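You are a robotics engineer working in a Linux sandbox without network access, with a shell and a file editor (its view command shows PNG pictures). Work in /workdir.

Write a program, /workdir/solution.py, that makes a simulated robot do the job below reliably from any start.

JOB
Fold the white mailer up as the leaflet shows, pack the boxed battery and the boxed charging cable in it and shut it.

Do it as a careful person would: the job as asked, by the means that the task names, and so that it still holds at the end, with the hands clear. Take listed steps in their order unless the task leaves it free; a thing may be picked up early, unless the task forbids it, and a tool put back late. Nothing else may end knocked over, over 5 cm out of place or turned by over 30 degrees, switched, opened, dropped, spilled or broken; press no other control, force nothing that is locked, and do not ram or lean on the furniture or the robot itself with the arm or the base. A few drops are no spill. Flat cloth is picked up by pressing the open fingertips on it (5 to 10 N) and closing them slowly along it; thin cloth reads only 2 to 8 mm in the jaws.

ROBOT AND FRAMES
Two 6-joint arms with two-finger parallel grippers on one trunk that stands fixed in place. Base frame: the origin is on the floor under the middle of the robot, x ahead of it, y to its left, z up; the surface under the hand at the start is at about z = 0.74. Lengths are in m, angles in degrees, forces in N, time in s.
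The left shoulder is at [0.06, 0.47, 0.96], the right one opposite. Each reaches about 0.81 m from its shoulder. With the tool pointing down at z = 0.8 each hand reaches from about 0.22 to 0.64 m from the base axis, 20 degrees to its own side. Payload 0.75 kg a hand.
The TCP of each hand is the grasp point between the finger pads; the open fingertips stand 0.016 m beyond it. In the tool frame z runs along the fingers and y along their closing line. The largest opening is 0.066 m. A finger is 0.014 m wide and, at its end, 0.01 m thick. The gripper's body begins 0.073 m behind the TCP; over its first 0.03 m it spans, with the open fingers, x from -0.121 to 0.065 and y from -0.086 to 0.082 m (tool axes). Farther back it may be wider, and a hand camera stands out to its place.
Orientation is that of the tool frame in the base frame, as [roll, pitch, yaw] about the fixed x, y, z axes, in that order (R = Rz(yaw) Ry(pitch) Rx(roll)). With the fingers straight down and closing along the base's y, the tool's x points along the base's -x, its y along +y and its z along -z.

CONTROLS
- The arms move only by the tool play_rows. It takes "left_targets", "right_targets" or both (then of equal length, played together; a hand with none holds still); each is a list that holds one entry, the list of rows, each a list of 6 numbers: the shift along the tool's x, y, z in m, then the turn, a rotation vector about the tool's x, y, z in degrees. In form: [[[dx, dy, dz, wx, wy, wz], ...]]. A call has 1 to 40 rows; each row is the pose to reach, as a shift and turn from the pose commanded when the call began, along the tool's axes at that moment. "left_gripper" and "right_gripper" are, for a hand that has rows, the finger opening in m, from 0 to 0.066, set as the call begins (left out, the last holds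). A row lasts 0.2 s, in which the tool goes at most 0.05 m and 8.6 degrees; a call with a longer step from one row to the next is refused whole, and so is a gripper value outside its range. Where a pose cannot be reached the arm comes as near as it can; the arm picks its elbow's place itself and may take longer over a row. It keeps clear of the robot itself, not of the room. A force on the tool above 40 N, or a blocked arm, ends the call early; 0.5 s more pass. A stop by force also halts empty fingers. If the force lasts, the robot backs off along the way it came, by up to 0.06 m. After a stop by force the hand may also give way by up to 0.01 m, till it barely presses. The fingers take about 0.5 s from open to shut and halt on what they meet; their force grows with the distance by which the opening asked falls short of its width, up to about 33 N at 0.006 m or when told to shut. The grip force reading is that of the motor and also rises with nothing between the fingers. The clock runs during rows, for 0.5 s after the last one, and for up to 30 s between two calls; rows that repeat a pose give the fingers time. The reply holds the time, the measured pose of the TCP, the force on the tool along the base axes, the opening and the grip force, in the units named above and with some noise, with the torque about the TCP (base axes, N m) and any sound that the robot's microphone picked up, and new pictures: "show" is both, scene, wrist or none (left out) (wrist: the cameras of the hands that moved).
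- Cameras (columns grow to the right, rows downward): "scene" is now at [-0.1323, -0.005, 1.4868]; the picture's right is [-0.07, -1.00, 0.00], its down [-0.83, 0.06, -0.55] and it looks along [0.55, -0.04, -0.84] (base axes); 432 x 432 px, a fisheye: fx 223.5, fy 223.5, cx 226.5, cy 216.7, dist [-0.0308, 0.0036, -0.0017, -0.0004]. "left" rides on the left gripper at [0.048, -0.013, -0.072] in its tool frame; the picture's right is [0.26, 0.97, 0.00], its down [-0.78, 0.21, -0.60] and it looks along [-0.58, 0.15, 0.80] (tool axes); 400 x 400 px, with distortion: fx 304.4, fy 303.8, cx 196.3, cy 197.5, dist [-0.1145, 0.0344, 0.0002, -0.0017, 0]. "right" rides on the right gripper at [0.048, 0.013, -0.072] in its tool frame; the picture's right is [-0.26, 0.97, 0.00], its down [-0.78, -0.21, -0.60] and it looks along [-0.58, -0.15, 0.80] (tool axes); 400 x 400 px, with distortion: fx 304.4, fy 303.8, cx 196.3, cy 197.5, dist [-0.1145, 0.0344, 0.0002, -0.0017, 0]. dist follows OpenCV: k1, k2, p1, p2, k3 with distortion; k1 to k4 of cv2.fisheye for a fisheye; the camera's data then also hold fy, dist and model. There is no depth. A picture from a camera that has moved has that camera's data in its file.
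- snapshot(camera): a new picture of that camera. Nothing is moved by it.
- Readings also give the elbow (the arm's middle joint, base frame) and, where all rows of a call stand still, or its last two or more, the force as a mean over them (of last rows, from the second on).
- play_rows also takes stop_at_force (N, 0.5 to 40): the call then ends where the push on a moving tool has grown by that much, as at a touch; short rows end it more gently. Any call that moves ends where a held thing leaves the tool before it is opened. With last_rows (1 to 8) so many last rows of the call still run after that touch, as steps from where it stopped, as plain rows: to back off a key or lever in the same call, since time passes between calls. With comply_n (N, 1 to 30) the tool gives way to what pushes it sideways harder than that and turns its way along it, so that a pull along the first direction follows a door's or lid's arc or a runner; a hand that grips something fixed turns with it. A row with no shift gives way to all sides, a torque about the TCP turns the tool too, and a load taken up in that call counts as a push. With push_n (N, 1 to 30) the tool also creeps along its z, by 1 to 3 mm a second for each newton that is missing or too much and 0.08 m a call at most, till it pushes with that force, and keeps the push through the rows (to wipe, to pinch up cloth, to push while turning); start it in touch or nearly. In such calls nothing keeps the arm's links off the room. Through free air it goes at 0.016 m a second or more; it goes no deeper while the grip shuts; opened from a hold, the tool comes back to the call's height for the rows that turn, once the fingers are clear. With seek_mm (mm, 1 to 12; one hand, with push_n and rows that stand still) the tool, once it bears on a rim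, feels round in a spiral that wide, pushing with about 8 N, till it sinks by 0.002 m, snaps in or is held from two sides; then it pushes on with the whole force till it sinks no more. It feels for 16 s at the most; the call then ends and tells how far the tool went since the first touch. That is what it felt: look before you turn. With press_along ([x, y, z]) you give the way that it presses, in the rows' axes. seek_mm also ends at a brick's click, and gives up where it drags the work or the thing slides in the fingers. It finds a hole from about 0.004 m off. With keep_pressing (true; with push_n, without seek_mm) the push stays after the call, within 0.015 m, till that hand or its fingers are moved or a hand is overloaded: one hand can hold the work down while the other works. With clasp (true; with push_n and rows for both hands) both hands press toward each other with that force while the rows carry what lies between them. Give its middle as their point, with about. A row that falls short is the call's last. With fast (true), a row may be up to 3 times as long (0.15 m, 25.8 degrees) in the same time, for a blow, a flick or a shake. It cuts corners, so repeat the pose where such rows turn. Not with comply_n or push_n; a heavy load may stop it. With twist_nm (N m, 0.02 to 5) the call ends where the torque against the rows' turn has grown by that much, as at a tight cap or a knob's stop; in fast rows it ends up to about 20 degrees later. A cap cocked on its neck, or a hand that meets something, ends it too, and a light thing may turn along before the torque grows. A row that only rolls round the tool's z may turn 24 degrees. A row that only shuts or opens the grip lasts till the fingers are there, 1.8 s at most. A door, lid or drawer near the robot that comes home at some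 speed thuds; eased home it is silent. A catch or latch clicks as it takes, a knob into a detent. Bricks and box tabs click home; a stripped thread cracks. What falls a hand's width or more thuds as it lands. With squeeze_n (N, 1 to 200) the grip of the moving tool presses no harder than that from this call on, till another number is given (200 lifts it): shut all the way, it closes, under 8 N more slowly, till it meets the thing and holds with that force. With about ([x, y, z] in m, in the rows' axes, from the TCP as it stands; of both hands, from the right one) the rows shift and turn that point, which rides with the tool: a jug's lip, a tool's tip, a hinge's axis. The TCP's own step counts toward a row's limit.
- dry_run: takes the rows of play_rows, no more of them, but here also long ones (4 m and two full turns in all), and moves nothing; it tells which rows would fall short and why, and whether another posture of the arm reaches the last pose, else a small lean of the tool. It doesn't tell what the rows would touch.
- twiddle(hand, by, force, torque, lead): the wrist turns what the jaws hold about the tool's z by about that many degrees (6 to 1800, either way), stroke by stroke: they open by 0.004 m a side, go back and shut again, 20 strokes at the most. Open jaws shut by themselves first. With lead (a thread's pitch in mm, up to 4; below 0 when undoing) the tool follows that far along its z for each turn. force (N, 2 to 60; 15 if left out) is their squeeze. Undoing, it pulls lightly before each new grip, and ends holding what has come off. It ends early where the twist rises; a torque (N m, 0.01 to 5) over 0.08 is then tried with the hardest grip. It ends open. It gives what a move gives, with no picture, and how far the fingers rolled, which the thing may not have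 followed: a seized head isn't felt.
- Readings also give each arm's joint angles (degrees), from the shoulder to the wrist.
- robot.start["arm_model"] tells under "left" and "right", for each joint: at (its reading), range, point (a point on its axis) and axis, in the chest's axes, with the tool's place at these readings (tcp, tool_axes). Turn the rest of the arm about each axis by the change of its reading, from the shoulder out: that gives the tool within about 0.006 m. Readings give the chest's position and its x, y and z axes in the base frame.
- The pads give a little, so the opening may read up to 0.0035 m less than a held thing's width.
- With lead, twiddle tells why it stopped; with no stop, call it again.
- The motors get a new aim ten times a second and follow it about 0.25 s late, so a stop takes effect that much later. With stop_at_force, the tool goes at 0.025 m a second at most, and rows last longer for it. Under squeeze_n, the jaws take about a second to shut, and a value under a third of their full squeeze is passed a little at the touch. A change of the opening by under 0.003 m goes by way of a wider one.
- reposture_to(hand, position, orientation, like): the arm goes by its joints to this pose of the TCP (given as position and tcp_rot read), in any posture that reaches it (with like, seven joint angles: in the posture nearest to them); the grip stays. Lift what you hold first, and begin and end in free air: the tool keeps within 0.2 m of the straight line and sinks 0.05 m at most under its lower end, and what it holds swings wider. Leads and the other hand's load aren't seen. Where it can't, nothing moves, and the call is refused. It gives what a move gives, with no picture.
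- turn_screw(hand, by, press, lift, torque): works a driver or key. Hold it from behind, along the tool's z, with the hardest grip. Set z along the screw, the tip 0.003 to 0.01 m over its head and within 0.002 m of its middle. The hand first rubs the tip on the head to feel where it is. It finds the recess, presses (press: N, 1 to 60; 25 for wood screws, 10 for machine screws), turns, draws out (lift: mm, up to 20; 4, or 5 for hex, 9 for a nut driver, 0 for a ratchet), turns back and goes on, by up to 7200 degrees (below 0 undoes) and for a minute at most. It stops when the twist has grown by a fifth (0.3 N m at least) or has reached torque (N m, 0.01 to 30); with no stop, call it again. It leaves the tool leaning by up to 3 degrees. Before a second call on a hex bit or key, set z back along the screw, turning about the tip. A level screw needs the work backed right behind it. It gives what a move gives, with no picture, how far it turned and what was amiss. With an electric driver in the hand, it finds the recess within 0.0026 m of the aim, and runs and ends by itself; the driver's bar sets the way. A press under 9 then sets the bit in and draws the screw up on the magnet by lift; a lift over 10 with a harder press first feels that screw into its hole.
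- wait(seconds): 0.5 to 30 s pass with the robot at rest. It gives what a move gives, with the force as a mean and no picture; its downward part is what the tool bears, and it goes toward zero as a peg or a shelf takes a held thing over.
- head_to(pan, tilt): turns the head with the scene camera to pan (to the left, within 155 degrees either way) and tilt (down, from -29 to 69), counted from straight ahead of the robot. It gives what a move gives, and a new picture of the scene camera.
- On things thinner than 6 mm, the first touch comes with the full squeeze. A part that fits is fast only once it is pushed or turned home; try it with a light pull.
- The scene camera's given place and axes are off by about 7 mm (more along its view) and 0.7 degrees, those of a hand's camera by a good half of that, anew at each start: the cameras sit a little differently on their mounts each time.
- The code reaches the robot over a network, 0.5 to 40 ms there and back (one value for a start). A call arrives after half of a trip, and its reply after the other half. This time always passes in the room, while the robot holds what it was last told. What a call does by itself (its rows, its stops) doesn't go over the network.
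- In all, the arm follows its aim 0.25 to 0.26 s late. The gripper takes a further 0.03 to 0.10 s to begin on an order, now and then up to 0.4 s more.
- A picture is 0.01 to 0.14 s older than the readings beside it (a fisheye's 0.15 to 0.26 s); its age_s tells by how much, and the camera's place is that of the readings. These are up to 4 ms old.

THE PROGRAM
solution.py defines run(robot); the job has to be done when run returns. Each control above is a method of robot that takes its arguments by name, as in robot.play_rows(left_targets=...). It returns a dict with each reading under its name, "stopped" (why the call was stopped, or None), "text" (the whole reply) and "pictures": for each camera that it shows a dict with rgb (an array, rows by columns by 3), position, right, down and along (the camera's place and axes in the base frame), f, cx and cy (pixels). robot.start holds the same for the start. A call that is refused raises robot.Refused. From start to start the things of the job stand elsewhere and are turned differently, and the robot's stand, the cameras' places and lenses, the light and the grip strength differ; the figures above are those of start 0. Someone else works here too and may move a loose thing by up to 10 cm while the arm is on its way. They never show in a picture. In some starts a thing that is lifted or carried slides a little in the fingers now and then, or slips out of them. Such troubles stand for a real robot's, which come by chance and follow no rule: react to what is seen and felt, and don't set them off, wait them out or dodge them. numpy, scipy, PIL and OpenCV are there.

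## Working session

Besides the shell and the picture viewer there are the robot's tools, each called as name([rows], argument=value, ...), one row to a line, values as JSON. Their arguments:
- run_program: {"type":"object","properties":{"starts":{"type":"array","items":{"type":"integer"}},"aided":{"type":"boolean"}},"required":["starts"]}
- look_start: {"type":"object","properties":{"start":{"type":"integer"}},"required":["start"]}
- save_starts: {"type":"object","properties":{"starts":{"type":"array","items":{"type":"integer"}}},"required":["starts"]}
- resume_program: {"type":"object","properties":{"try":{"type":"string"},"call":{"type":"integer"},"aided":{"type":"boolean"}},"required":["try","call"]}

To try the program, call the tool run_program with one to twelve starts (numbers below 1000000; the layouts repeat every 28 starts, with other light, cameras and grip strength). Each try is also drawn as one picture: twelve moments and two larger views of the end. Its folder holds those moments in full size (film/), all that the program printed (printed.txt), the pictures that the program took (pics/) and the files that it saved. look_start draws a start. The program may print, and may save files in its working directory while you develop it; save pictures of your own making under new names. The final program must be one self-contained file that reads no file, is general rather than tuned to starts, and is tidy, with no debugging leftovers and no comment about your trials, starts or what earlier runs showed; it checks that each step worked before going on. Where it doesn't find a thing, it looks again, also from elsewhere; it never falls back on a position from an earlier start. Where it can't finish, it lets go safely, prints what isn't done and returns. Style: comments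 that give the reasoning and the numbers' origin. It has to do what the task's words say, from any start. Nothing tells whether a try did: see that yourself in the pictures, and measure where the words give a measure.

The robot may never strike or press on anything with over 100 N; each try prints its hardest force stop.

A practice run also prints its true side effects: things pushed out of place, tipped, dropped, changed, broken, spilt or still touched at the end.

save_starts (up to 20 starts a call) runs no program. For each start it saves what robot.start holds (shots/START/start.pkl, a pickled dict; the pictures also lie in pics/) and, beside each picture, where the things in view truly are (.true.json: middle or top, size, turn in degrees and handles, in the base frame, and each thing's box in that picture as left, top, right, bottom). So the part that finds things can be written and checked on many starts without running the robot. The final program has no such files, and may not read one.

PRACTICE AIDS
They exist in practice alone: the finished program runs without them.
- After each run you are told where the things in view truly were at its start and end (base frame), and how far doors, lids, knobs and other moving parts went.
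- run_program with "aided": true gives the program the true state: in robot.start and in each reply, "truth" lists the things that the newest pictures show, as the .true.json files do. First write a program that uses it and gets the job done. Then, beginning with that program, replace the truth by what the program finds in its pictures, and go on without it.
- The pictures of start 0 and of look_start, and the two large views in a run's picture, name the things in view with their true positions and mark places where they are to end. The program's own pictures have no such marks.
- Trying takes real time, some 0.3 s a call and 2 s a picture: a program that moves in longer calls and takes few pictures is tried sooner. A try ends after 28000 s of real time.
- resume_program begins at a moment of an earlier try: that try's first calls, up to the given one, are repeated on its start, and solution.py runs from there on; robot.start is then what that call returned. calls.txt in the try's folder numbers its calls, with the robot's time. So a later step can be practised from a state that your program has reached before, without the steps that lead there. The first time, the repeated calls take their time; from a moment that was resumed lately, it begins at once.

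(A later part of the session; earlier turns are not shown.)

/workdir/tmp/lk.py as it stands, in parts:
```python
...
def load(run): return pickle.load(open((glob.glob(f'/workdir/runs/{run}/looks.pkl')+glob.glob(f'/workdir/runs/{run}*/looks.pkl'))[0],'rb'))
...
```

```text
truly, at the end (base frame, m): replacement screen middle [0.305, -0.533, 0.754], turned -90.0 degrees; folded blue t-shirt middle [0.405, 0.546, 0.769], turned -89.0 degrees; folded blue t-shirt middle [0.411, 0.538, 0.749], turned -91.0 degrees; pressure plate middle [0.465, -0.533, 0.757], turned -90.0 degrees; purple phone middle [0.305, -0.625, 0.757], turned -90.0 degrees; phone board middle [0.385, -0.625, 0.746], turned -90.0 degrees; foam pad middle [0.465, -0.625, 0.755], turned -90.0 degrees; white mailer left outer wall middle [0.345, 0.093, 0.77], turned to 89.5 degrees (shut 90.0, open 0.0); white mailer left lid wing middle [0.349, 0.085, 0.778], turned to 91.1 degrees (shut 90.0, open 0.0); white mailer left back ear middle [0.377, 0.092, 0.77], turned to 89.4 degrees (shut 90.0, open 0.0); bed pad middle [0.305, -0.717, 0.755], turned -90.0 degrees; end stop middle [0.43, -0.719, 0.76], turned -90.0 degrees; white mailer lid middle [0.354, 0.003, 0.799], turned to 93.8 degrees (shut 90.0, open 0.0); end stop middle [0.498, -0.719, 0.76], turned -90.0 degrees
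truly, parts that move: white mailer left wall top turns from 90 (shut) to 0 (open) degrees: 0 at the start, -0.2 to 102.7 on the way, 88.8 at the end; white mailer left outer wall turns from 90 (shut) to 0 (open) degrees: -0 at the start, -0.2 to 90.5 on the way, 89.5 at the end; white mailer left inner wall turns from 90 (shut) to 0 (open) degrees: 0 at the start, 0 to 109.1 on the way, 90.5 at the end; white mailer left back ear turns from 90 (shut) to 0 (open) degrees: 0 at the start, -72.2 to 146.1 on the way, 89.4 at the end; white mailer left front ear turns from 90 (shut) to 0 (open) degrees: -0 at the start, -24.7 to 149.6 on the way, 89.5 at the end; white mailer left lid wing turns from 90 (shut) to 0 (open) degrees: 0 at the start, 0 to 155.6 on the way, 91.1 at the end; white mailer back wall turns from 90 (shut) to 0 (open) degrees: -0 at the start, -0.1 to 102.5 on the way, 85.9 at the end; white mailer front wall turns from 90 (shut) to 0 (open) degrees: 0 at the start, 0 to 148.2 on the way, 89.6 at the end
Trying to pack the battery: the mailer has been moved.

start 94: the program ran to its end; ended at 1101 s after 531 calls; force stops 0; side effects: none; picture: runs/079_start94/film.png
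truly, at the start (base frame, m): white mailer middle [0.405, -0.083, 0.741], turned -123.0 degrees; boxed battery middle [0.5, -0.357, 0.748], turned 164.0 degrees; white mailer inside top [0.408, -0.085, 0.742], turned -123.0 degrees; boxed charging cable middle [0.536, 0.292, 0.749], turned 81.0 degrees; white mailer right outer wall middle [0.339, -0.184, 0.741], turned to -0.0 degrees (shut 90.0, open 0.0); white mailer right wall top middle [0.323, -0.21, 0.741], turned to 0.0 degrees (shut 90.0, open 0.0); white mailer right back ear middle [0.412, -0.221, 0.741], turned to 0.0 degrees (shut 90.0, open 0.0); white mailer right inner wall middle [0.306, -0.236, 0.741], turned to 0.0 degrees (shut 90.0, open 0.0); white mailer right front ear middle [0.276, -0.133, 0.741], turned to -0.0 degrees (shut 90.0, open 0.0); white mailer left front ear middle [0.397, 0.055, 0.741], turned to -0.0 degrees (shut 90.0, open 0.0); white mailer right lid wing middle [0.487, -0.26, 0.741], turned to 0.0 degrees (shut 90.0, open 0.0); white mailer back wall middle [0.474, -0.128, 0.741], turned to -0.0 degrees (shut 90.0, open 0.0); white mailer front wall middle [0.336, -0.039, 0.741], turned to 0.0 degrees (shut 90.0, open 0.0); white mailer lid middle [0.542, -0.172, 0.741], turned to -0.0 degrees (shut 90.0, open 0.0); white mailer left outer wall middle [0.47, 0.018, 0.741], turned to -0.0 degrees (shut 90.0, open 0.0); white mailer left wall top middle [0.487, 0.044, 0.741], turned to 0.0 degrees (shut 90.0, open 0.0)
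truly, at the end (base frame, m): white mailer middle [0.355, -0.006, 0.741], turned -89.0 degrees; boxed battery middle [0.362, -0.052, 0.75], turned -83.0 degrees; white mailer inside top [0.359, -0.006, 0.742], turned -89.0 degrees; boxed charging cable middle [0.344, 0.129, 0.749], turned -89.0 degrees; replacement screen middle [0.355, -0.533, 0.754], turned -90.0 degrees; folded blue t-shirt middle [0.455, 0.546, 0.769], turned -89.0 degrees; folded blue t-shirt middle [0.461, 0.538, 0.749], turned -91.0 degrees; purple phone middle [0.355, -0.625, 0.757], turned -90.0 degrees; white mailer right lid wing middle [0.417, -0.109, 0.852], turned to 0.1 degrees (shut 90.0, open 0.0); white mailer left lid wing middle [0.414, 0.099, 0.852], turned to 1.2 degrees (shut 90.0, open 0.0); pressure plate middle [0.515, -0.533, 0.757], turned -90.0 degrees; phone board middle [0.435, -0.625, 0.746], turned -90.0 degrees; white mailer left wall top middle [0.354, 0.083, 0.799], turned to 91.2 degrees (shut 90.0, open 0.0); white mailer left outer wall middle [0.354, 0.085, 0.77], turned to 89.5 degrees (shut 90.0, open 0.0); white mailer left inner wall middle [0.354, 0.08, 0.77], turned to 88.1 degrees (shut 90.0, open 0.0); foam pad middle [0.515, -0.625, 0.755], turned -90.0 degrees
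truly, parts that move: white mailer right outer wall turns from 90 (shut) to 0 (open) degrees: -0 at the start, -3.7 to 90.5 on the way, 89.6 at the end; white mailer right wall top turns from 90 (shut) to 0 (open) degrees: 0 at the start, -0.6 to 102.7 on the way, 90.2 at the end; white mailer right back ear turns from 90 (shut) to 0 (open) degrees: 0 at the start, -20.6 to 148.7 on the way, 89.4 at the end; white mailer right inner wall turns from 90 (shut) to 0 (open) degrees: 0 at the start, 0 to 108.3 on the way, 90.1 at the end; white mailer right front ear turns from 90 (shut) to 0 (open) degrees: -0 at the start, -20.8 to 150.7 on the way, 89.5 at the end; white mailer left front ear turns from 90 (shut) to 0 (open) degrees: -0 at the start, -20.8 to 145.3 on the way, 89.5 at the end; white mailer right lid wing turns from 90 (shut) to 0 (open) degrees: 0 at the start, 0 to 0.2 on the way, 0.1 at the end; white mailer back wall turns from 90 (shut) to 0 (open) degrees: -0 at the start, -0.1 to 149.4 on the way, 85.8 at the end
Trying to pack the cable: the cable is not to be seen.
Trying to pack the cable: the cable is not to be seen.
Trying to pack the cable: it found no way there; nothing moved.

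start 96: the program ran to its end; ended at 1216 s after 599 calls; force stops 0; side effects: none; picture: runs/079_start96/film.png
truly, at the start (base frame, m): white mailer middle [0.297, 0.068, 0.741], turned -91.0 degrees; boxed battery middle [0.538, -0.212, 0.748], turned 123.0 degrees; white mailer inside top [0.301, 0.068, 0.742], turned -91.0 degrees; boxed charging cable middle [0.521, 0.329, 0.749], turned 28.0 degrees; folded blue t-shirt middle [0.405, 0.646, 0.769], turned -89.0 degrees; folded blue t-shirt middle [0.411, 0.638, 0.749], turned -91.0 degrees; white mailer right inner wall middle [0.292, -0.114, 0.741], turned to 0.0 degrees (shut 90.0, open 0.0); white mailer right wall top middle [0.293, -0.083, 0.741], turned to 0.0 degrees (shut 90.0, open 0.0); white mailer right outer wall middle [0.294, -0.052, 0.741], turned to -0.0 degrees (shut 90.0, open 0.0); white mailer right back ear middle [0.375, -0.046, 0.741], turned to 0.0 degrees (shut 90.0, open 0.0); white mailer right front ear middle [0.213, -0.042, 0.741], turned to -0.0 degrees (shut 90.0, open 0.0); white mailer right lid wing middle [0.46, -0.04, 0.741], turned to 0.0 degrees (shut 90.0, open 0.0); white mailer back wall middle [0.38, 0.066, 0.741], turned to -0.0 degrees (shut 90.0, open 0.0); white mailer lid middle [0.461, 0.064, 0.741], turned to -0.0 degrees (shut 90.0, open 0.0); white mailer front wall middle [0.215, 0.07, 0.741], turned to 0.0 degrees (shut 90.0, open 0.0); white mailer tuck flap middle [0.539, 0.062, 0.741], turned to -0.0 degrees (shut 90.0, open 0.0)
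truly, at the end (base frame, m): replacement screen middle [0.305, -0.433, 0.754], turned -90.0 degrees; purple phone middle [0.305, -0.525, 0.757], turned -90.0 degrees; phone board middle [0.385, -0.525, 0.746], turned -90.0 degrees; pressure plate middle [0.465, -0.433, 0.757], turned -90.0 degrees; foam pad middle [0.465, -0.525, 0.755], turned -90.0 degrees; bed pad middle [0.305, -0.617, 0.755], turned -90.0 degrees; end stop middle [0.43, -0.619, 0.76], turned -90.0 degrees; folded blue t-shirt middle [0.405, 0.646, 0.769], turned -89.0 degrees; folded blue t-shirt middle [0.411, 0.638, 0.749], turned -91.0 degrees; end stop middle [0.498, -0.619, 0.76], turned -90.0 degrees; white mailer left outer wall middle [0.334, 0.091, 0.77], turned to 89.5 degrees (shut 90.0, open 0.0); white mailer left back ear middle [0.366, 0.092, 0.769], turned to 89.5 degrees (shut 90.0, open 0.0); white mailer left lid wing middle [0.338, 0.081, 0.777], turned to 95.8 degrees (shut 90.0, open 0.0)
truly, parts that move: white mailer right inner wall turns from 90 (shut) to 0 (open) degrees: 0 at the start, 0 to 109 on the way, 89.5 at the end; white mailer right wall top turns from 90 (shut) to 0 (open) degrees: 0 at the start, -1.4 to 103.2 on the way, 89.9 at the end; white mailer right outer wall turns from 90 (shut) to 0 (open) degrees: -0 at the start, -2.2 to 90.5 on the way, 89.5 at the end; white mailer right back ear turns from 90 (shut) to 0 (open) degrees: 0 at the start, -26.4 to 146.9 on the way, 89.4 at the end; white mailer right front ear turns from 90 (shut) to 0 (open) degrees: -0 at the start, -21.5 to 148.7 on the way, 89.5 at the end; white mailer right lid wing turns from 90 (shut) to 0 (open) degrees: 0 at the start, 0 to 158.4 on the way, 92.5 at the end;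 white mailer back wall turns from 90 (shut) to 0 (open) degrees: -0 at the start, -0.1 to 151.4 on the way, 87.5 at the end; white mailer lid turns from 90 (shut) to 0 (open) degrees: -0 at the start, -3.4 to 93.1 on the way, 93.1 at the end

start 99: the program ran to its end; ended at 845 s after 409 calls; force stops 0; side effects: none; picture: runs/079_start99/film.png
truly, at the start (base frame, m): white mailer middle [0.346, -0.071, 0.741], turned -78.0 degrees; boxed battery middle [0.334, -0.367, 0.748], turned 120.0 degrees; white mailer inside top [0.349, -0.07, 0.742], turned -78.0 degrees; boxed charging cable middle [0.355, 0.241, 0.749], turned 125.0 degrees; white mailer right inner wall middle [0.383, -0.249, 0.741], turned to 0.0 degrees (shut 90.0, open 0.0); white mailer right wall top middle [0.376, -0.219, 0.741], turned to 0.0 degrees (shut 90.0, open 0.0); white mailer right outer wall middle [0.37, -0.188, 0.741], turned to -0.0 degrees (shut 90.0, open 0.0); white mailer right back ear middle [0.447, -0.164, 0.741], turned to 0.0 degrees (shut 90.0, open 0.0); white mailer right front ear middle [0.289, -0.197, 0.741], turned to -0.0 degrees (shut 90.0, open 0.0); white mailer right lid wing middle [0.529, -0.139, 0.741], turned to 0.0 degrees (shut 90.0, open 0.0); white mailer back wall middle [0.426, -0.054, 0.741], turned to -0.0 degrees (shut 90.0, open 0.0); white mailer left inner wall middle [0.308, 0.107, 0.741], turned to 0.0 degrees (shut 90.0, open 0.0); white mailer left wall top middle [0.315, 0.077, 0.741], turned to 0.0 degrees (shut 90.0, open 0.0); white mailer left outer wall middle [0.321, 0.047, 0.741], turned to -0.0 degrees (shut 90.0, open 0.0); white mailer left back ear middle [0.402, 0.055, 0.741], turned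 to 0.0 degrees (shut 90.0, open 0.0); white mailer front wall middle [0.265, -0.088, 0.741], turned to 0.0 degrees (shut 90.0, open 0.0)
truly, at the end (base frame, m): white mailer middle [0.353, -0.01, 0.741], turned -89.0 degrees; boxed battery middle [0.345, -0.066, 0.75], turned -89.0 degrees; white mailer inside top [0.357, -0.01, 0.742], turned -89.0 degrees; boxed charging cable middle [0.318, 0.326, 0.749], turned 89.0 degrees; replacement screen middle [0.355, -0.533, 0.754], turned -90.0 degrees; folded blue t-shirt middle [0.455, 0.546, 0.769], turned -89.0 degrees; folded blue t-shirt middle [0.461, 0.538, 0.749], turned -91.0 degrees; purple phone middle [0.355, -0.625, 0.757], turned -90.0 degrees; white mailer right lid wing middle [0.414, -0.113, 0.853], turned to 0.1 degrees (shut 90.0, open 0.0); white mailer left lid wing middle [0.411, 0.095, 0.853], turned to 0.6 degrees (shut 90.0, open 0.0); pressure plate middle [0.515, -0.533, 0.757], turned -90.0 degrees; phone board middle [0.435, -0.625, 0.746], turned -90.0 degrees; white mailer left inner wall middle [0.351, 0.076, 0.771], turned to 89.6 degrees (shut 90.0, open 0.0); foam pad middle [0.515, -0.625, 0.755], turned -90.0 degrees; bed pad middle [0.355, -0.717, 0.755], turned -90.0 degrees; white mailer tuck flap middle [0.417, -0.009, 0.929], turned to -0.0 degrees (shut 90.0, open 0.0)
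truly, parts that move: white mailer right inner wall turns from 90 (shut) to 0 (open) degrees: 0 at the start, 0 to 104.4 on the way, 89.1 at the end; white mailer right wall top turns from 90 (shut) to 0 (open) degrees: 0 at the start, -1.3 to 103.3 on the way, 91.2 at the end; white mailer right outer wall turns from 90 (shut) to 0 (open) degrees: -0 at the start, -3.6 to 90.5 on the way, 89.5 at the end; white mailer right back ear turns from 90 (shut) to 0 (open) degrees: 0 at the start, -21.9 to 150.7 on the way, 90 at the end; white mailer right front ear turns from 90 (shut) to 0 (open) degrees: -0 at the start, -23.9 to 148.3 on the way, 90 at the end; white mailer right lid wing turns from 90 (shut) to 0 (open) degrees: 0 at the start, 0 to 0.1 on the way, 0.1 at the end; white mailer back wall turns from 90 (shut) to 0 (open) degrees: -0 at the start, -0.2 to 102.1 on the way, 86.6 at the end; white mailer left inner wall turns from 90 (shut) to 0 (open) degrees: 0 at the start, 0 to 108 on the way, 89.6 at the end
Trying to pack the battery: the right hand cannot reach a pose.
Trying to pack the battery: the right hand cannot reach a pose.
Trying to pack the battery: the right hand cannot reach a pose.

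start 101: the program ran to its end; ended at 1105 s after 570 calls; force stops 1, the hardest at 40 N; side effects: none; picture: runs/079_start101/film.png
truly, at the start (base frame, m): white mailer middle [0.358, -0.087, 0.741], turned -90.0 degrees; boxed battery middle [0.325, -0.464, 0.748], turned 175.0 degrees; white mailer inside top [0.362, -0.087, 0.742], turned -90.0 degrees; boxed charging cable middle [0.469, 0.268, 0.749], turned -71.0 degrees; white mailer right inner wall middle [0.359, -0.269, 0.741], turned to 0.0 degrees (shut 90.0, open 0.0); white mailer right wall top middle [0.359, -0.239, 0.741], turned to 0.0 degrees (shut 90.0, open 0.0); white mailer right outer wall middle [0.359, -0.207, 0.741], turned to -0.0 degrees (shut 90.0, open 0.0); white mailer right back ear middle [0.439, -0.198, 0.741], turned to 0.0 degrees (shut 90.0, open 0.0); white mailer right front ear middle [0.278, -0.2, 0.741], turned to -0.0 degrees (shut 90.0, open 0.0); white mailer right lid wing middle [0.524, -0.19, 0.741], turned to 0.0 degrees (shut 90.0, open 0.0); white mailer left front ear middle [0.276, 0.024, 0.741], turned to -0.0 degrees (shut 90.0, open 0.0); white mailer left outer wall middle [0.357, 0.033, 0.741], turned to -0.0 degrees (shut 90.0, open 0.0); white mailer left wall top middle [0.356, 0.064, 0.741], turned to 0.0 degrees (shut 90.0, open 0.0); white mailer left inner wall middle [0.356, 0.095, 0.741], turned to 0.0 degrees (shut 90.0, open 0.0); white mailer front wall middle [0.276, -0.088, 0.741], turned to 0.0 degrees (shut 90.0, open 0.0); white mailer back wall middle [0.44, -0.087, 0.741], turned to -0.0 degrees (shut 90.0, open 0.0)
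truly, at the end (base frame, m): folded blue t-shirt middle [0.455, 0.496, 0.769], turned -89.0 degrees; folded blue t-shirt middle [0.461, 0.488, 0.749], turned -91.0 degrees; replacement screen middle [0.355, -0.583, 0.754], turned -90.0 degrees; pressure plate middle [0.515, -0.583, 0.757], turned -90.0 degrees; purple phone middle [0.355, -0.675, 0.757], turned -90.0 degrees; white mailer left outer wall middle [0.338, 0.087, 0.77], turned to 89.5 degrees (shut 90.0, open 0.0); phone board middle [0.435, -0.675, 0.746], turned -90.0 degrees; white mailer left lid wing middle [0.342, 0.078, 0.777], turned to 91.8 degrees (shut 90.0, open 0.0); white mailer left back ear middle [0.37, 0.087, 0.77], turned to 89.4 degrees (shut 90.0, open 0.0); foam pad middle [0.515, -0.675, 0.755], turned -90.0 degrees; bed pad middle [0.355, -0.767, 0.755], turned -90.0 degrees; white mailer lid middle [0.35, -0.003, 0.799], turned to 94.2 degrees (shut 90.0, open 0.0)
truly, parts that move: white mailer right inner wall turns from 90 (shut) to 0 (open) degrees: 0 at the start, 0 to 109.3 on the way, 89.8 at the end; white mailer right wall top turns from 90 (shut) to 0 (open) degrees: 0 at the start, -0.7 to 103 on the way, 89.7 at the end; white mailer right outer wall turns from 90 (shut) to 0 (open) degrees: -0 at the start, -4.2 to 90.5 on the way, 89.5 at the end; white mailer right back ear turns from 90 (shut) to 0 (open) degrees: 0 at the start, -18.2 to 148.2 on the way, 89.4 at the end; white mailer right front ear turns from 90 (shut) to 0 (open) degrees: -0 at the start, -22.8 to 148.5 on the way, 89.5 at the end; white mailer right lid wing turns from 90 (shut) to 0 (open) degrees: 0 at the start, 0 to 159.5 on the way, 93.3 at the end; white mailer left front ear turns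 from 90 (shut) to 0 (open) degrees: -0 at the start, -22.8 to 147.8 on the way, 89.5 at the end; white mailer left outer wall turns from 90 (shut) to 0 (open) degrees: -0 at the start, -0 to 90.5 on the way, 89.5 at the end
Trying to raise the back wall: the mailer has been moved.
Trying to pack the battery: stopped in row 9 (right hand): the force on the tool passed its limit at 40 N (the readings are from after the stop); the commanded pose is now the measured one.
```

```bash
cd /workdir; grep -H PLAN runs/079*/out.txt | sed 's/runs.079_//; s/.out.txt//'; cut -c1-200 runs/079_start87/out.txt | grep -v calibrated; ls runs/079_start87/pics | tail -30 | grep png | tr '\n' ' '
```

```text
start101:PLAN 4 ['move:3:45,55,0', 'miss:battery:25']
start85:PLAN 3 ['noseat', 'drop:battery:1']
start86:PLAN 6 ['move:10:40,45,-8', 'drop:battery:0.6']
start87:PLAN 8 ['move:8:-30,60,10', 'miss:cable:14']
start88:PLAN 7 ['move:5:30,-70,0', 'drop:cable:0.8', 'lid14']
start90:PLAN 2 ['noseat', 'drop:cable:1', 'lid10']
start92:PLAN 5 ['move:6:40,-65,12', 'miss:cable:60']
start94:PLAN 1 ['lid14', 'drop:cable:0.6']
start96:PLAN 0 ['lid14', 'drop:battery:0']
start99:PLAN 9 ['move:11:45,-50,0', 'drop:battery:0.8']
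PLAN 8 ['move:8:-30,60,10', 'miss:cable:14']
== 0 find the mailer call 0 t 0.0 real 0
sight 0.79 (([348.2,  -5.3, -56.3]), (0.83))
sight 0.8 (([349.9,  -6.3, -56.5]), (0.84))
T 21 set up, home [350.   0. -90.] scene error [4.7 1.  0.4] off None 
== 1 lay it straight call 21 t 69.6 real 111
sight battery 0.58 [ 361. -335.  132.]
sight cable 0.46 [376. 253.  60.]
spot cable 424 302 75.98759
sight cable 0.47 [376. 253.  60.]
I 29 cable score 0.45 share 1.00 n 157 z -1.1 err [1.  2.3 0.2]
I 31 cable score 0.44 share 0.95 n 151 z -1.6 err [1.2 2.4 0.2]
INJECT miss:cable:14
width cable 40.9
sight cable 0.32 [382. 250.  54.]
I 41 cable score 0.23 share 0.28 n 45 z -0.3 err [ 11.5 -38.1  89.5]
I 43 cable score 0.24 share 0.31 n 47 z 0.6 err [ 13.8 -39.2  89.1]
I 45 cable score 0.26 share 0.21 n 20 z 0.3 err [-45.7  18.3   0.7]
I 47 cable score 0.30 share 0.06 n 12 z -1.6 err [ -8.6  -1.  -77. ]
I 49 cable score 0.24 share 0.33 n 48 z 0.8 err [ 13.7 -38.8  88.9]
sight cable 0.12 [403. 232. 120.]
sight cable 0.1 [406. 235. 120.]
sight cable 0.16 [409. 244.  60.]
I 59 cable score 0.15 share 0.30 n 28 z 0.0 err [-24.8 -14.7  89.1]
I 61 cable score 0.14 share 0.31 n 24 z -0.0 err [-24.1 -14.5  88.6]
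I 63 cable score 0.26 share 0.29 n 22 z 0.3 err [-22.5   2.7   0.6]
I 65 cable score 0.28 share 0.17 n 32 z 0.5 err [ 47.4  30.8 -89.1]
I 67 cable score 0.15 share 0.34 n 26 z -0.0 err [-24.4 -14.9  88.8]
sight cable 0.03 [358. 262. 120.]
sight cable 0.03 [358. 265. 120.]
sight cable 0.06 [ 577. -569.   30.]
TROUBLE 75 Failed('the cable is not to be seen') ['bring_home:1297', 'square_up:1102', 'clear_way:1773', 'pick:1718', 'sight_item:1633']
T 76 trouble off None 
sight battery 0.57 [ 361. -338.  132.]
sight cable 0.31 [385. 247.  54.]
spot cable 428 298 76.76279
sight cable 0.3 [385. 247.  54.]
I 86 cable score 0.21 share 0.26 n 41 z -0.1 err [ 11.  -37.8  89.8]
I 88 cable score 0.24 share 0.29 n 44 z 0.2 err [ 13.5 -38.8  89.4]
I 90 cable score 0.26 share 0.23 n 22 z 0.2 err [-42.4  15.9   0.4]
I 92 cable score 0.32 share 0.20 n 32 z -1.1 err [-8.1 -3.7 89.4]
I 94 cable score 0.23 share 0.28 n 44 z -0.4 err [ 13.8 -38.6  89.4]
sight cable 0.08 [409. 232. 120.]
sight cable 0.07 [367. 268. 120.]
sight cable 0.11 [409. 232. 120.]
TROUBLE 102 Failed('the cable is not to be seen') ['clear_way:1773', 'pick:1718', 'sight_item:1633']
T 103 trouble off None 
sight battery 0.56 [ 361. -338.  132.]
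sight cable 0.31 [385. 247.  54.]
spot cable 428 298 76.76279
sight cable 0.29 [385. 247.  54.]
I 113 cable score 0.21 share 0.27 n 43 z -0.4 err [ 11.  -37.5  89.9]
I 115 cable score 0.23 share 0.29 n 45 z -0.1 err [ 13.9 -38.4  89.4]
I 117 cable score 0.26 share 0.02 n 2 z -0.8 err [-42.7  14.6  16.3]
I 119 cable score 0.31 share 0.20 n 32 z -0.8 err [ -8.6  -3.1 -89.5]
I 121 cable score 0.23 share 0.29 n 45 z -0.5 err [ 14.3 -38.7  89.6]
sight cable 0.08 [409. 232. 120.]
sight cable 0.08 [367. 268. 120.]
sight cable 0.12 [409. 232. 120.]
TROUBLE 129 Failed('the cable is not to be seen') ['clear_way:1773', 'pick:1718', 'sight_item:1633']
T 130 trouble off None 
FAIL Failed('gave up') []
127_scene.png 128_scene.png 130_left.png 132_left.png 134_left.png 137_left.png 139_left.png 141_scene.png 142_scene.png 143_scene.png 144_scene.png 145_scene.png 146_scene.png 147_scene.png 148_scene.png 
```

View /workdir/runs/079_start87/film.png

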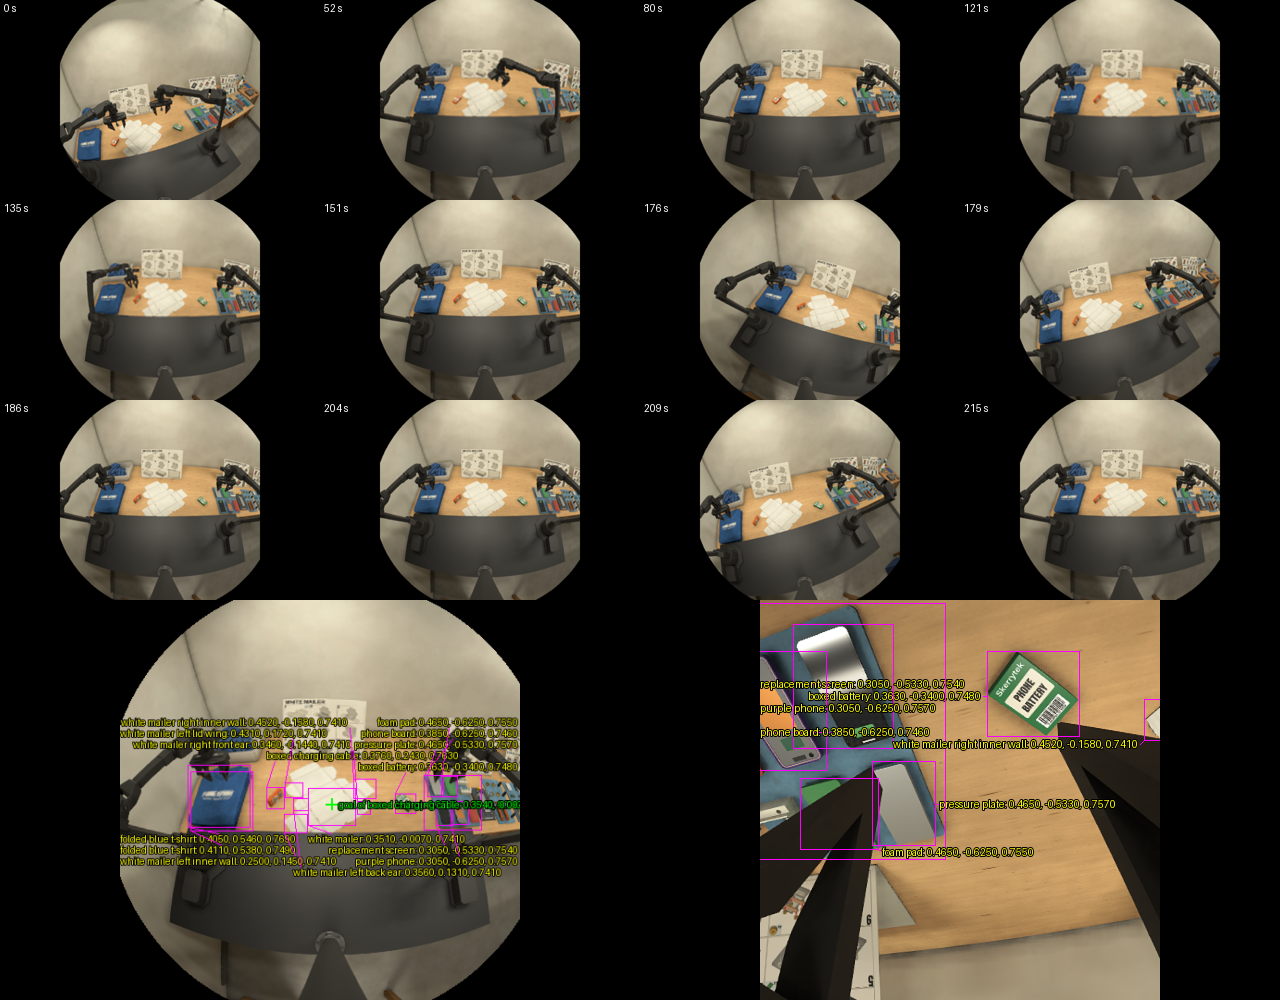

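```bash
cd /workdir; sq(){ sed -E 's/ +/ /g; s/\[ /[/g; s/\. /  /g; s/ +/ /g; s/\.\]/]/g' | cut -c1-190; }; for s in 86 99 88 94; do echo "# $s"; awk '/INJECT drop/{p=1} p' runs/079_start$s/out.txt | head -24 | sq; done
```

```text
# 86
INJECT drop:battery:0.6
T 349 packed off [-0.8 -0.9 -0 ] [1 -1 -0] Rt=89 Ri=91 ('battery', ([89.4, -10.8, 68 ]), 0) ('cable', ([-326.1, -31.9, 9 ]), 3)
L 357 share 0.83 n 104 doubt 0.6 moved [-0.8 -0.9 -0 ] err [1.2 1.3 0 ] 
I 357 battery score 0.25 share 0.55 n 108 z -1.0 err [7.4 16 -0.3]
sight battery 0.54 [376 -89 90]
I 361 battery score 0.35 share 0.75 n 154 z -1.8 err [14.5 48 -89.9]
unreachable [60.2 28 104.1 -33.1 20.9 178.5] [356.4 -37.4 812.5]
TROUBLE 362 Failed('the right hand cannot reach a pose') ['<lambda>:1872', 'pack:1834', 'pick:1730', 'draw_off:1678', 'travel:956', 'joints:335']
T 363 trouble off [-1.2 -1.3 -0 ] Rbe=90
L 372 share 0.81 n 100 doubt 0.7 moved [-1.2 -1.3 -0 ] err [1.4 1.7 0.1] 
I 372 battery score 0.31 share 0.53 n 104 z -2.4 err [7.4 16.6 -0.3]
sight battery 0.54 [376 -89 90]
I 376 battery score 0.33 share 0.75 n 154 z -1.7 err [14.8 48.4 -90 ]
unreachable [60.2 28 104 -33 20.9 178.4] [356.7 -36.9 812.5]
TROUBLE 377 Failed('the right hand cannot reach a pose') ['<lambda>:1872', 'pack:1834', 'pick:1730', 'draw_off:1678', 'travel:956', 'joints:335']
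T 378 trouble off [-1.4 -1.7 -0.1] 
L 387 share 0.83 n 102 doubt 0.6 moved [-1.4 -1.7 -0.1] err [1 1.4 0 ] 
I 387 battery score 0.31 share 0.54 n 105 z -1.2 err [6.7 16.3 -0.3]
sight battery 0.55 [376 -89 90]
I 391 battery score 0.35 share 0.75 n 154 z -1.9 err [14.9 47.8 90 ]
unreachable [60.1 28 104.1 -33 20.8 178.4] [356.8 -37.5 812.5]
TROUBLE 392 Failed('the right hand cannot reach a pose') ['<lambda>:1872', 'pack:1834', 'pick:1730', 'draw_off:1678', 'travel:956', 'joints:335']
T 393 trouble off [-1 -1.4 -0 ] 
FAIL Failed('gave up') []
# 99
INJECT drop:battery:0.8
T 348 packed off [0.9 -1 -0.8] [3 -1 -4] Rt=91 Ri=89 ('battery', ([56.7, -8.5, 10 ]), -1) ('cable', ([-336 , -22.9, 9 ]), -3)
L 356 share 0.83 n 85 doubt 0.7 moved [0.9 -1 -0.8] err [-1.1 1.3 1 ] 
I 356 battery score 0.29 share 0.49 n 97 z -3.4 err [2 2.5 0.7]
sight battery 0.46 [361 -62 84]
I 360 battery score 0.47 share 0.96 n 86 z 1.4 err [0.5 0 0.7]
I 362 battery score 0.37 share 0.67 n 82 z 1.0 err [0.5 -0.2 0.8]
I 364 battery score 0.25 share 0.55 n 94 z 0.4 err [0 -0.1 0.5]
unreachable [59 24.7 110.3 -36.5 18 -178.7] [351.3 -62.3 812.5]
TROUBLE 365 Failed('the right hand cannot reach a pose') ['<lambda>:1872', 'pack:1834', 'pick:1730', 'draw_off:1678', 'travel:956', 'joints:335']
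T 366 trouble off [1.1 -1.2 -1 ] 
L 375 share 0.87 n 89 doubt 0.6 moved [1.1 -1.3 -1 ] err [-0.9 0.7 1 ] 
I 375 battery score 0.29 share 0.48 n 97 z -3.7 err [2.2 2.1 0.7]
sight battery 0.46 [361 -62 84]
I 379 battery score 0.46 share 0.97 n 87 z 1.4 err [0.4 -0.1 0.8]
I 381 battery score 0.37 share 0.73 n 80 z 1.2 err [0.4 -0.1 0.8]
I 383 battery score 0.26 share 0.55 n 90 z 0.7 err [-0.3 0.3 0.6]
unreachable [59.1 24.7 110.2 -36.6 18.1 -178.6] [351 -61.9 812.5]
TROUBLE 384 Failed('the right hand cannot reach a pose') ['<lambda>:1872', 'pack:1834', 'pick:1730', 'draw_off:1678', 'travel:956', 'joints:335']
T 385 trouble off [0.9 -0.6 -1 ] 
L 394 share 0.82 n 84 doubt 0.7 moved [0.9 -0.7 -1 ] err [-0.9 1.1 1 ] 
I 394 battery score 0.28 share 0.47 n 95 z -3.4 err [2.1 2.4 0.7]
sight battery 0.46 [361 -62 84]
I 398 battery score 0.47 share 1.00 n 90 z 1.4 err [0.2 -0.1 0.8]
# 88
INJECT drop:cable:0.8
T 409 packed off [-0.1 1.7 0.8] [-0 -0 0] Ri=89 ('battery', ([42.4, 2.2, 10 ]), 0) ('cable', ([-61.7, -8.6, 11 ]), 1)
L 417 share 0.88 n 108 doubt 0.6 moved [-0.1 1.7 0.8] err [0.4 -1.5 -0.7] 
I 417 cable score 0.36 share 0.48 n 88 z -1.6 err [2.4 -2 -0.5]
sight cable 0.21 [346 61 90]
I 421 cable score 0.53 share 0.90 n 156 z 1.6 err [1.4 -0.6 -0.3]
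I 423 cable score 0.51 share 0.88 n 146 z 1.2 err [1.2 -0.4 -0.3]
width cable 50.6
sight cable 0.21 [343 58 90]
I 433 cable score 0.55 share 0.88 n 146 z 1.4 err [1.3 -1.3 -0.1]
I 435 cable score 0.52 share 0.91 n 148 z 1.3 err [1.2 -1.1 0 ]
width cable 50.8
sight cable 0.21 [343 58 90]
I 445 cable score 0.52 share 0.90 n 147 z 1.5 err [1.3 -1.2 -0.9]
I 447 cable score 0.52 share 0.91 n 149 z 1.4 err [1.5 -0.8 -0.9]
unreachable [60.4 24.5 110 -37.1 19 -177.1] [343.6 56.7 814.5]
TROUBLE 448 Failed('the left hand cannot reach a pose') ['<lambda>:1872', 'pack:1834', 'pick:1730', 'draw_off:1678', 'travel:956', 'joints:335']
T 449 trouble off [0.5 -4.1 1.6] 
L 458 share 0.88 n 114 doubt 0.6 moved [0.5 -4.2 1.6] err [0.1 -1 -0.6] 
I 458 cable score 0.33 share 0.42 n 81 z -0.9 err [1.6 -2 -1 ]
L 462 share 0.90 n 112 doubt 0.5 moved [-0.2 1 0.6] err [1.3 -0.2 -0.5] 
I 462 cable score 0.39 share 0.33 n 63 z 2.7 err [-3.1 15.1 81.2]
sight cable 0.21 [343 58 90]
I 466 cable score 0.51 share 0.90 n 149 z 1.3 err [1.3 -1 -0.8]
# 94
INJECT drop:cable:0.6
T 386 packed off [0.2 1.5 -0.6] [1 0 -0] ('battery', ([45.1, 6.5, 10 ]), 6) ('cable', ([-136.3, -7.4, 9 ]), 0)
L 394 share 0.83 n 104 doubt 0.6 moved [0.2 1.4 -0.6] err [-0.6 -2 0.6] 
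I 394 cable score 0.27 share 0.43 n 57 z -0.2 err [-55.6 -2.1 0.5]
L 398 share 0.90 n 95 doubt 0.6 moved [0.5 2 -0.5] err [0 -0.1 0.5] 
I 398 cable score 0.13 share 0.20 n 30 z -3.2 err [21.3 -14.3 -81.1]
sight cable 0.29 [343 130 90]
I 402 cable score 0.28 share 0.40 n 36 z -0.1 err [49.6 1.2 0.5]
I 404 cable score 0.28 share 0.43 n 36 z -0.4 err [49.6 1.2 0.5]
I 406 cable score 0.28 share 0.19 n 36 z -1.8 err [-54.4 -0.6 0.4]
I 408 cable score 0.25 share 0.19 n 36 z -2.1 err [-54.3 -2.2 -0.3]
I 410 cable score 0.27 share 0.44 n 36 z -0.5 err [49.6 1.3 0.5]
sight cable 0.1 [607 -563 156]
sight cable 0.1 [259 121 96]
sight cable 0.1 [595 -533 144]
TROUBLE 418 Failed('the cable is not to be seen') ['<lambda>:1872', 'pack:1834', 'pick:1718', 'sight_item:1633']
T 419 trouble off [0.4 0.1 -0.6] 
L 426 share 0.85 n 106 doubt 0.6 moved [0 0.1 -0.7] err [-0.8 -2 0.6] 
I 426 cable score 0.27 share 0.43 n 57 z -0.3 err [-55.8 -2.2 0.5]
L 430 share 0.90 n 94 doubt 0.6 moved [0.7 2 -0.5] err [-0.1 -0.1 0.6] 
I 430 cable score 0.12 share 0.14 n 26 z -2.4 err [33 -14.7 -86.2]
sight cable 0.3 [343 130 90]
I 434 cable score 0.27 share 0.40 n 36 z -0.3 err [49.6 1.2 0.4]
I 436 cable score 0.28 share 0.42 n 36 z -0.5 err [49.6 1.2 0.4]
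```

```bash
cd /workdir; sq(){ sed -E 's/ +/ /g; s/\[ /[/g; s/\. /  /g; s/ +/ /g; s/\.\]/]/g' | cut -c1-190; }; for s in 90 96; do echo "# $s"; awk '/== 11/{p=1} p' runs/079_start$s/out.txt | head -40 | sq; done; echo; grep -A12 "INJECT miss" runs/079_start101/out.txt | sq
```

```text
# 90
== 11 shut the lid call 488 t 1006.1 real 2141
L 492 share 0.95 n 116 doubt 0.9 moved [-0.2 -2 -0.8] err [0.6 0.7 0.3] front=89/84 lid=-1/0 tuck=58/54
L 498 share 0.90 n 111 doubt 0.9 moved [-0.8 -0.4 -0.3] err [0.5 0.5 0.4] front=89/84 tuck=58/55 Lw=95/92
INJECT lid10
HANDS 501 18
T 504 lid 66 off [10.1 -1.1 -0.2] [-1 -2 1] lid=73 tuck=87
T 509 pressed off [9.9 -1.8 0.1] [0 -0 1] lid=91 tuck=20
L 515 share 0.95 n 110 doubt 0.7 moved [9.7 -1.8 0.4] err [-0.8 0.9 -0.2] front=89/83 lid=57/58 tuck=40/32
L 521 share 0.94 n 95 doubt 1.0 moved [0.2 -1 0.4] err [0.2 1.1 -0.1] front=89/83 tuck=40/32
T 527 pinch w0.8 off [0.3 -0.9 0.3] [-3 -1 -7] lid=58 tuck=37
T 532 reopened off [1.3 -0.7 0.7] [-0 0 -1] lid=-3
L 540 share 0.88 n 102 doubt 1.0 moved [1 -0.9 0.8] err [0.4 0.7 0.1] front=89/83 lid=14/14 tuck=37/55
L 546 share 0.93 n 103 doubt 1.0 moved [-0.9 -0.8 0.1] err [-0 1 0.3] front=89/83 tuck=37/55
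L 552 share 0.94 n 105 doubt 1.0 moved [-1.2 -1.1 -0 ] err [0.1 0.7 0.6] front=89/84 tuck=37/56
T 558 pinch w1.1 off [-0.6 -1.3 -0.1] [-4 -2 -7] lid=17 tuck=54
T 564 tuck peak w1.1 off [1.3 -1.5 0.3] [-0 -1 1] tilt 3 lid=6 tuck=96
L 572 share 0.50 n 67 doubt 3.4 moved [14.3 -48.6 -0.6] err [-4.9 46.7 0.4] front=89/83 lid=14/15 tuck=42/55
L 575 share 0.44 n 87 doubt 2.9 moved [14.3 -48.6 -0.6] err [-3.3 48.6 0.7] lid=14/15 tuck=42/55
sight 0.58 (([359.6, -61.1, -87.8]), (0.86))
TROUBLE 576 Failed('the mailer has been moved') ['shut_lid:1584', 'look:1053']
T 577 trouble off [-1.5 5 2 ] lid=14 tuck=42
T 589 pinch w0.0 off [47.1 -4.9 -6.2] [1 -1 -0] lid=50 tuck=68
L 596 share 0.39 n 67 doubt 5.1 moved [47.2 -5 -6.2] err [-24.2 -0.4 1 ] front=89/84 lid=26/17 tuck=54/62
L 599 share 0.29 n 54 doubt 5.7 moved [47.2 -5 -6.2] err [-34.6 0.3 0.7] front=89/84 back=87/84 lid=26/14
sight 0.5 (([405.6, -68.3, -92.3]), (0.69))
TROUBLE 600 Failed('the mailer has been moved') ['bring_home:1300', 'hold_front:1282', 'look:1053']
T 601 trouble off [1.2 2.1 -1.7] lid=26 tuck=54
T 612 pinch w0.0 off [30.4 5.3 3.1] [-0 -0 -0] lid=68 tuck=69
L 619 share 0.77 n 131 doubt 0.5 moved [44.3 8.6 6.4] err [-0.1 1 -0.2] back=87/94 lid=34/24
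T 625 pinch w0.1 off [42.1 11.9 5.9] [-1 -1 1] lid=53 tuck=61
L 632 share 0.09 n 11 doubt 4.1 moved [48.2 12.8 6.2] err [-44.1 -5.7 -5.5] back=87/92 lid=35/23
L 635 share 0.05 n 10 doubt 4.0 moved [48.2 12.8 6.3] err [-42.6 -5.8 -5 ] back=87/93 lid=35/24
sight 0.32 None
sight 0.29 None
sight 0.28 None
TROUBLE 642 Failed('the mailer is not to be seen') ['bring_home:1300', 'hold_front:1282', 'look:1050', 'sight:1042']
T 643 trouble off [48.2 12.8 6.3] lid=35 tuck=54
FAIL Failed('gave up') []
# 96
== 11 shut the lid call 488 t 1027.7 real 2114
L 492 share 0.95 n 135 doubt 0.7 moved [1.6 -1.8 0.3] err [-1.8 0.3 0.2] front=90/84 lid=-0/0 tuck=58/56
L 498 share 0.97 n 130 doubt 0.7 moved [0.4 -0.3 0.4] err [-1.7 0.4 0.3] front=90/84
INJECT lid14
HANDS 501 18
T 504 lid 66 off [18.7 1.9 0.3] [-1 -1 1] lid=74 tuck=70
T 509 pressed off [17.9 1 0.2] [0 -1 -0] lid=91 tuck=11
L 515 share 0.92 n 98 doubt 0.8 moved [17.5 1.6 0.5] err [-1.6 -0.6 -0.4] front=90/83 lid=57/58 tuck=33/32
L 521 share 0.96 n 103 doubt 0.8 moved [1 0.3 1 ] err [-0.9 0.4 -0.6] front=90/84
T 527 pinch w0.5 off [1.5 0 0.8] [-3 -1 -8] lid=59 tuck=36
T 532 reopened off [3.1 -0.1 1 ] [-0 2 -1] lid=-3 tuck=38
L 540 share 0.88 n 122 doubt 0.7 moved [2.8 0.5 0.9] err [-1 -0.2 -0.2] front=90/84 lid=13/9 tuck=36/38
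L 546 share 0.89 n 103 doubt 0.9 moved [-0.6 -0 1.2] err [-0.2 -0.3 -0.5] front=90/83
L 552 share 0.89 n 105 doubt 0.9 moved [-0.5 0.1 0.6] err [0.3 -0 -0 ] front=90/83
T 558 pinch w1.3 off [-0.3 0.2 0.1] [-3 -2 -8] lid=13 tuck=36
T 564 tuck peak w1.3 off [0.6 -1.1 0.2] [-1 -0 -1] tilt 2 lid=5 tuck=98
L 572 share 0.90 n 117 doubt 0.8 moved [0 -1.7 0.6] err [-0.9 -0 -0.3] front=90/84 lid=13/13 tuck=46/55
L 578 share 0.93 n 120 doubt 0.7 moved [0.3 0.2 0.5] err [-0.8 -0.3 -0.1] front=90/84 tuck=46/55
T 583 lid 66 off [5.3 1.5 1.3] [-3 -1 9] lid=64 tuck=101
T 588 pressed off [4 0.6 1.4] [0 -2 -1] tilt 1 lid=93 tuck=86
L 594 share 0.96 n 105 doubt 0.7 moved [4.4 0.7 1.5] err [-0.9 0.1 -0.4] front=90/83 lid=93/94 tuck=86/86
== 12 take the hands away call 596 t 1206.7 real 2504
T 599 packed off [0.5 -0.1 0.8] 
== END call 599 t 1215.5 real 2516

INJECT miss:battery:25
call 389 ['stopped in row 9 (right hand): the force on the tool passed its limit at 40 N (the readings are from after the']
TROUBLE 391 Failed('stopped in row 9 (right hand): the force on the tool passed its limit at 40 N (the readings are from after the stop); the commanded pose is now the meas ['<lambda>:1872',
T 392 trouble off None 
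L 400 share 0.93 n 104 doubt 0.5 moved [-1 -0.8 0 ] err [1 0.5 -0.1] 
I 400 battery score 0.06 None err [26.5 403.7 -8 ]
sight battery 0.46 [316 -473 174]
I 404 battery score 0.41 share 0.92 n 157 z -0.4 err [-0.1 0.9 -0 ]
I 406 battery score 0.47 share 0.94 n 169 z -0.4 err [-0 1.1 0 ]
width battery 51.1
H 413 battery w 51.1 ((1.0), ([-0.4, 0.3, 1.5, 0.3, -0.4, 0.1])) (([1.2, -0.2, 1.6]), 0)
L 423 share 0.93 n 103 doubt 0.5 moved [-1 -0.5 0.1] err [1.2 0.9 -0 ] 
I 423 battery score 0.48 share 0.65 n 130 z -0.5 err [1.9 1.8 0.1]
```

```bash
cd /workdir; export OMP_NUM_THREADS=1; cat > tmp/it.py <<'EOF'
import sys,pickle,cv2,numpy as np
ims=[]
for a in sys.argv[1:]:
    s,n=a.split(':'); L=pickle.load(open(f'/workdir/runs/{s[:3]}_start{s[4:]}/looks.pkl','rb'))
    r=[r for r in L if r['n']==int(n) and r['kind']=='item'][0]; im=r['view']['rgb'].copy(); cv2.putText(im,a,(5,15),0,0.5,(255,255,0)); ims.append(im)
while len(ims)%3: ims.append(ims[0]*0)
cv2.imwrite('/workdir/tmp/a.png',np.vstack([np.hstack(ims[i:i+3]) for i in range(0,len(ims),3)])[...,::-1])
EOF
python3 tmp/it.py 079_94:394 079_94:402 079_94:406 079_87:41 079_86:361 079_88:421; grep -E "^I |^H |INJ|packed|width" runs/079_start85/out.txt runs/079_start90/out.txt runs/079_start96/out.txt -h | grep -A5 "INJECT drop" | cut -c1-170
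```

```text
INJECT drop:battery:1
T 367 packed off [ 0.6 -0.3 -0.7] [ 1. -1. -2.] Rt=89 Ri=91 ('battery', ([21.8, -5.5, 10. ]), -1) ('cable', ([-215.,  143.,    9.]), -1)
I 375 battery score 0.61 share 1.00 n 202 z -0.8 err [0.4 2.1 0.4]
I 379 battery score 0.43 share 0.82 n 125 z 2.7 err [-0.6  0.1  0.3]
I 381 battery score 0.46 share 0.82 n 131 z 2.1 err [-0.6  0.1  0.3]
width battery 51.0
--
INJECT drop:cable:1
T 397 packed off [ 0.4 -1.  -0.3] [ 0. -1. -0.] Ri=91 ('battery', ([47.2,  2.7, 10. ]), 1) ('cable', ([-28.1,  -6.6,  11. ]), 1)
I 405 cable score 0.59 share 0.95 n 174 z 0.1 err [ 0.5 -1.9 -0.3]
T 407 packed off [ 0.8  1.5 -0.2] [-0.  0. -1.]  ('battery', ([44.6,  3.4, 10. ]), 1) ('cable', ([-30.6,  -6.1,  11. ]), 1)
INJECT lid10
I 311 battery score 0.03 None err [-286.5  340.9  -45. ]
--
INJECT drop:battery:0
T 330 packed off [ 0.9 -0.   0.2] [-1. -1.  2.] Rt=90 ('battery', ([191.9, -16.3,   8. ]), 1) ('cable', ([-326.3,  173.1,    9. ]), -62)
I 338 battery score 0.03 None err [-79.1 322.1  -7. ]
I 343 battery score 0.10 share 0.24 n 24 z 2.5 err [-6.7 50.6 -1.4]
I 347 battery score 0.58 share 1.00 n 183 z -0.4 err [-2.1  1.4 -0.8]
I 349 battery score 0.59 share 1.00 n 183 z -0.6 err [-1.9  1.6 -0.7]
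```

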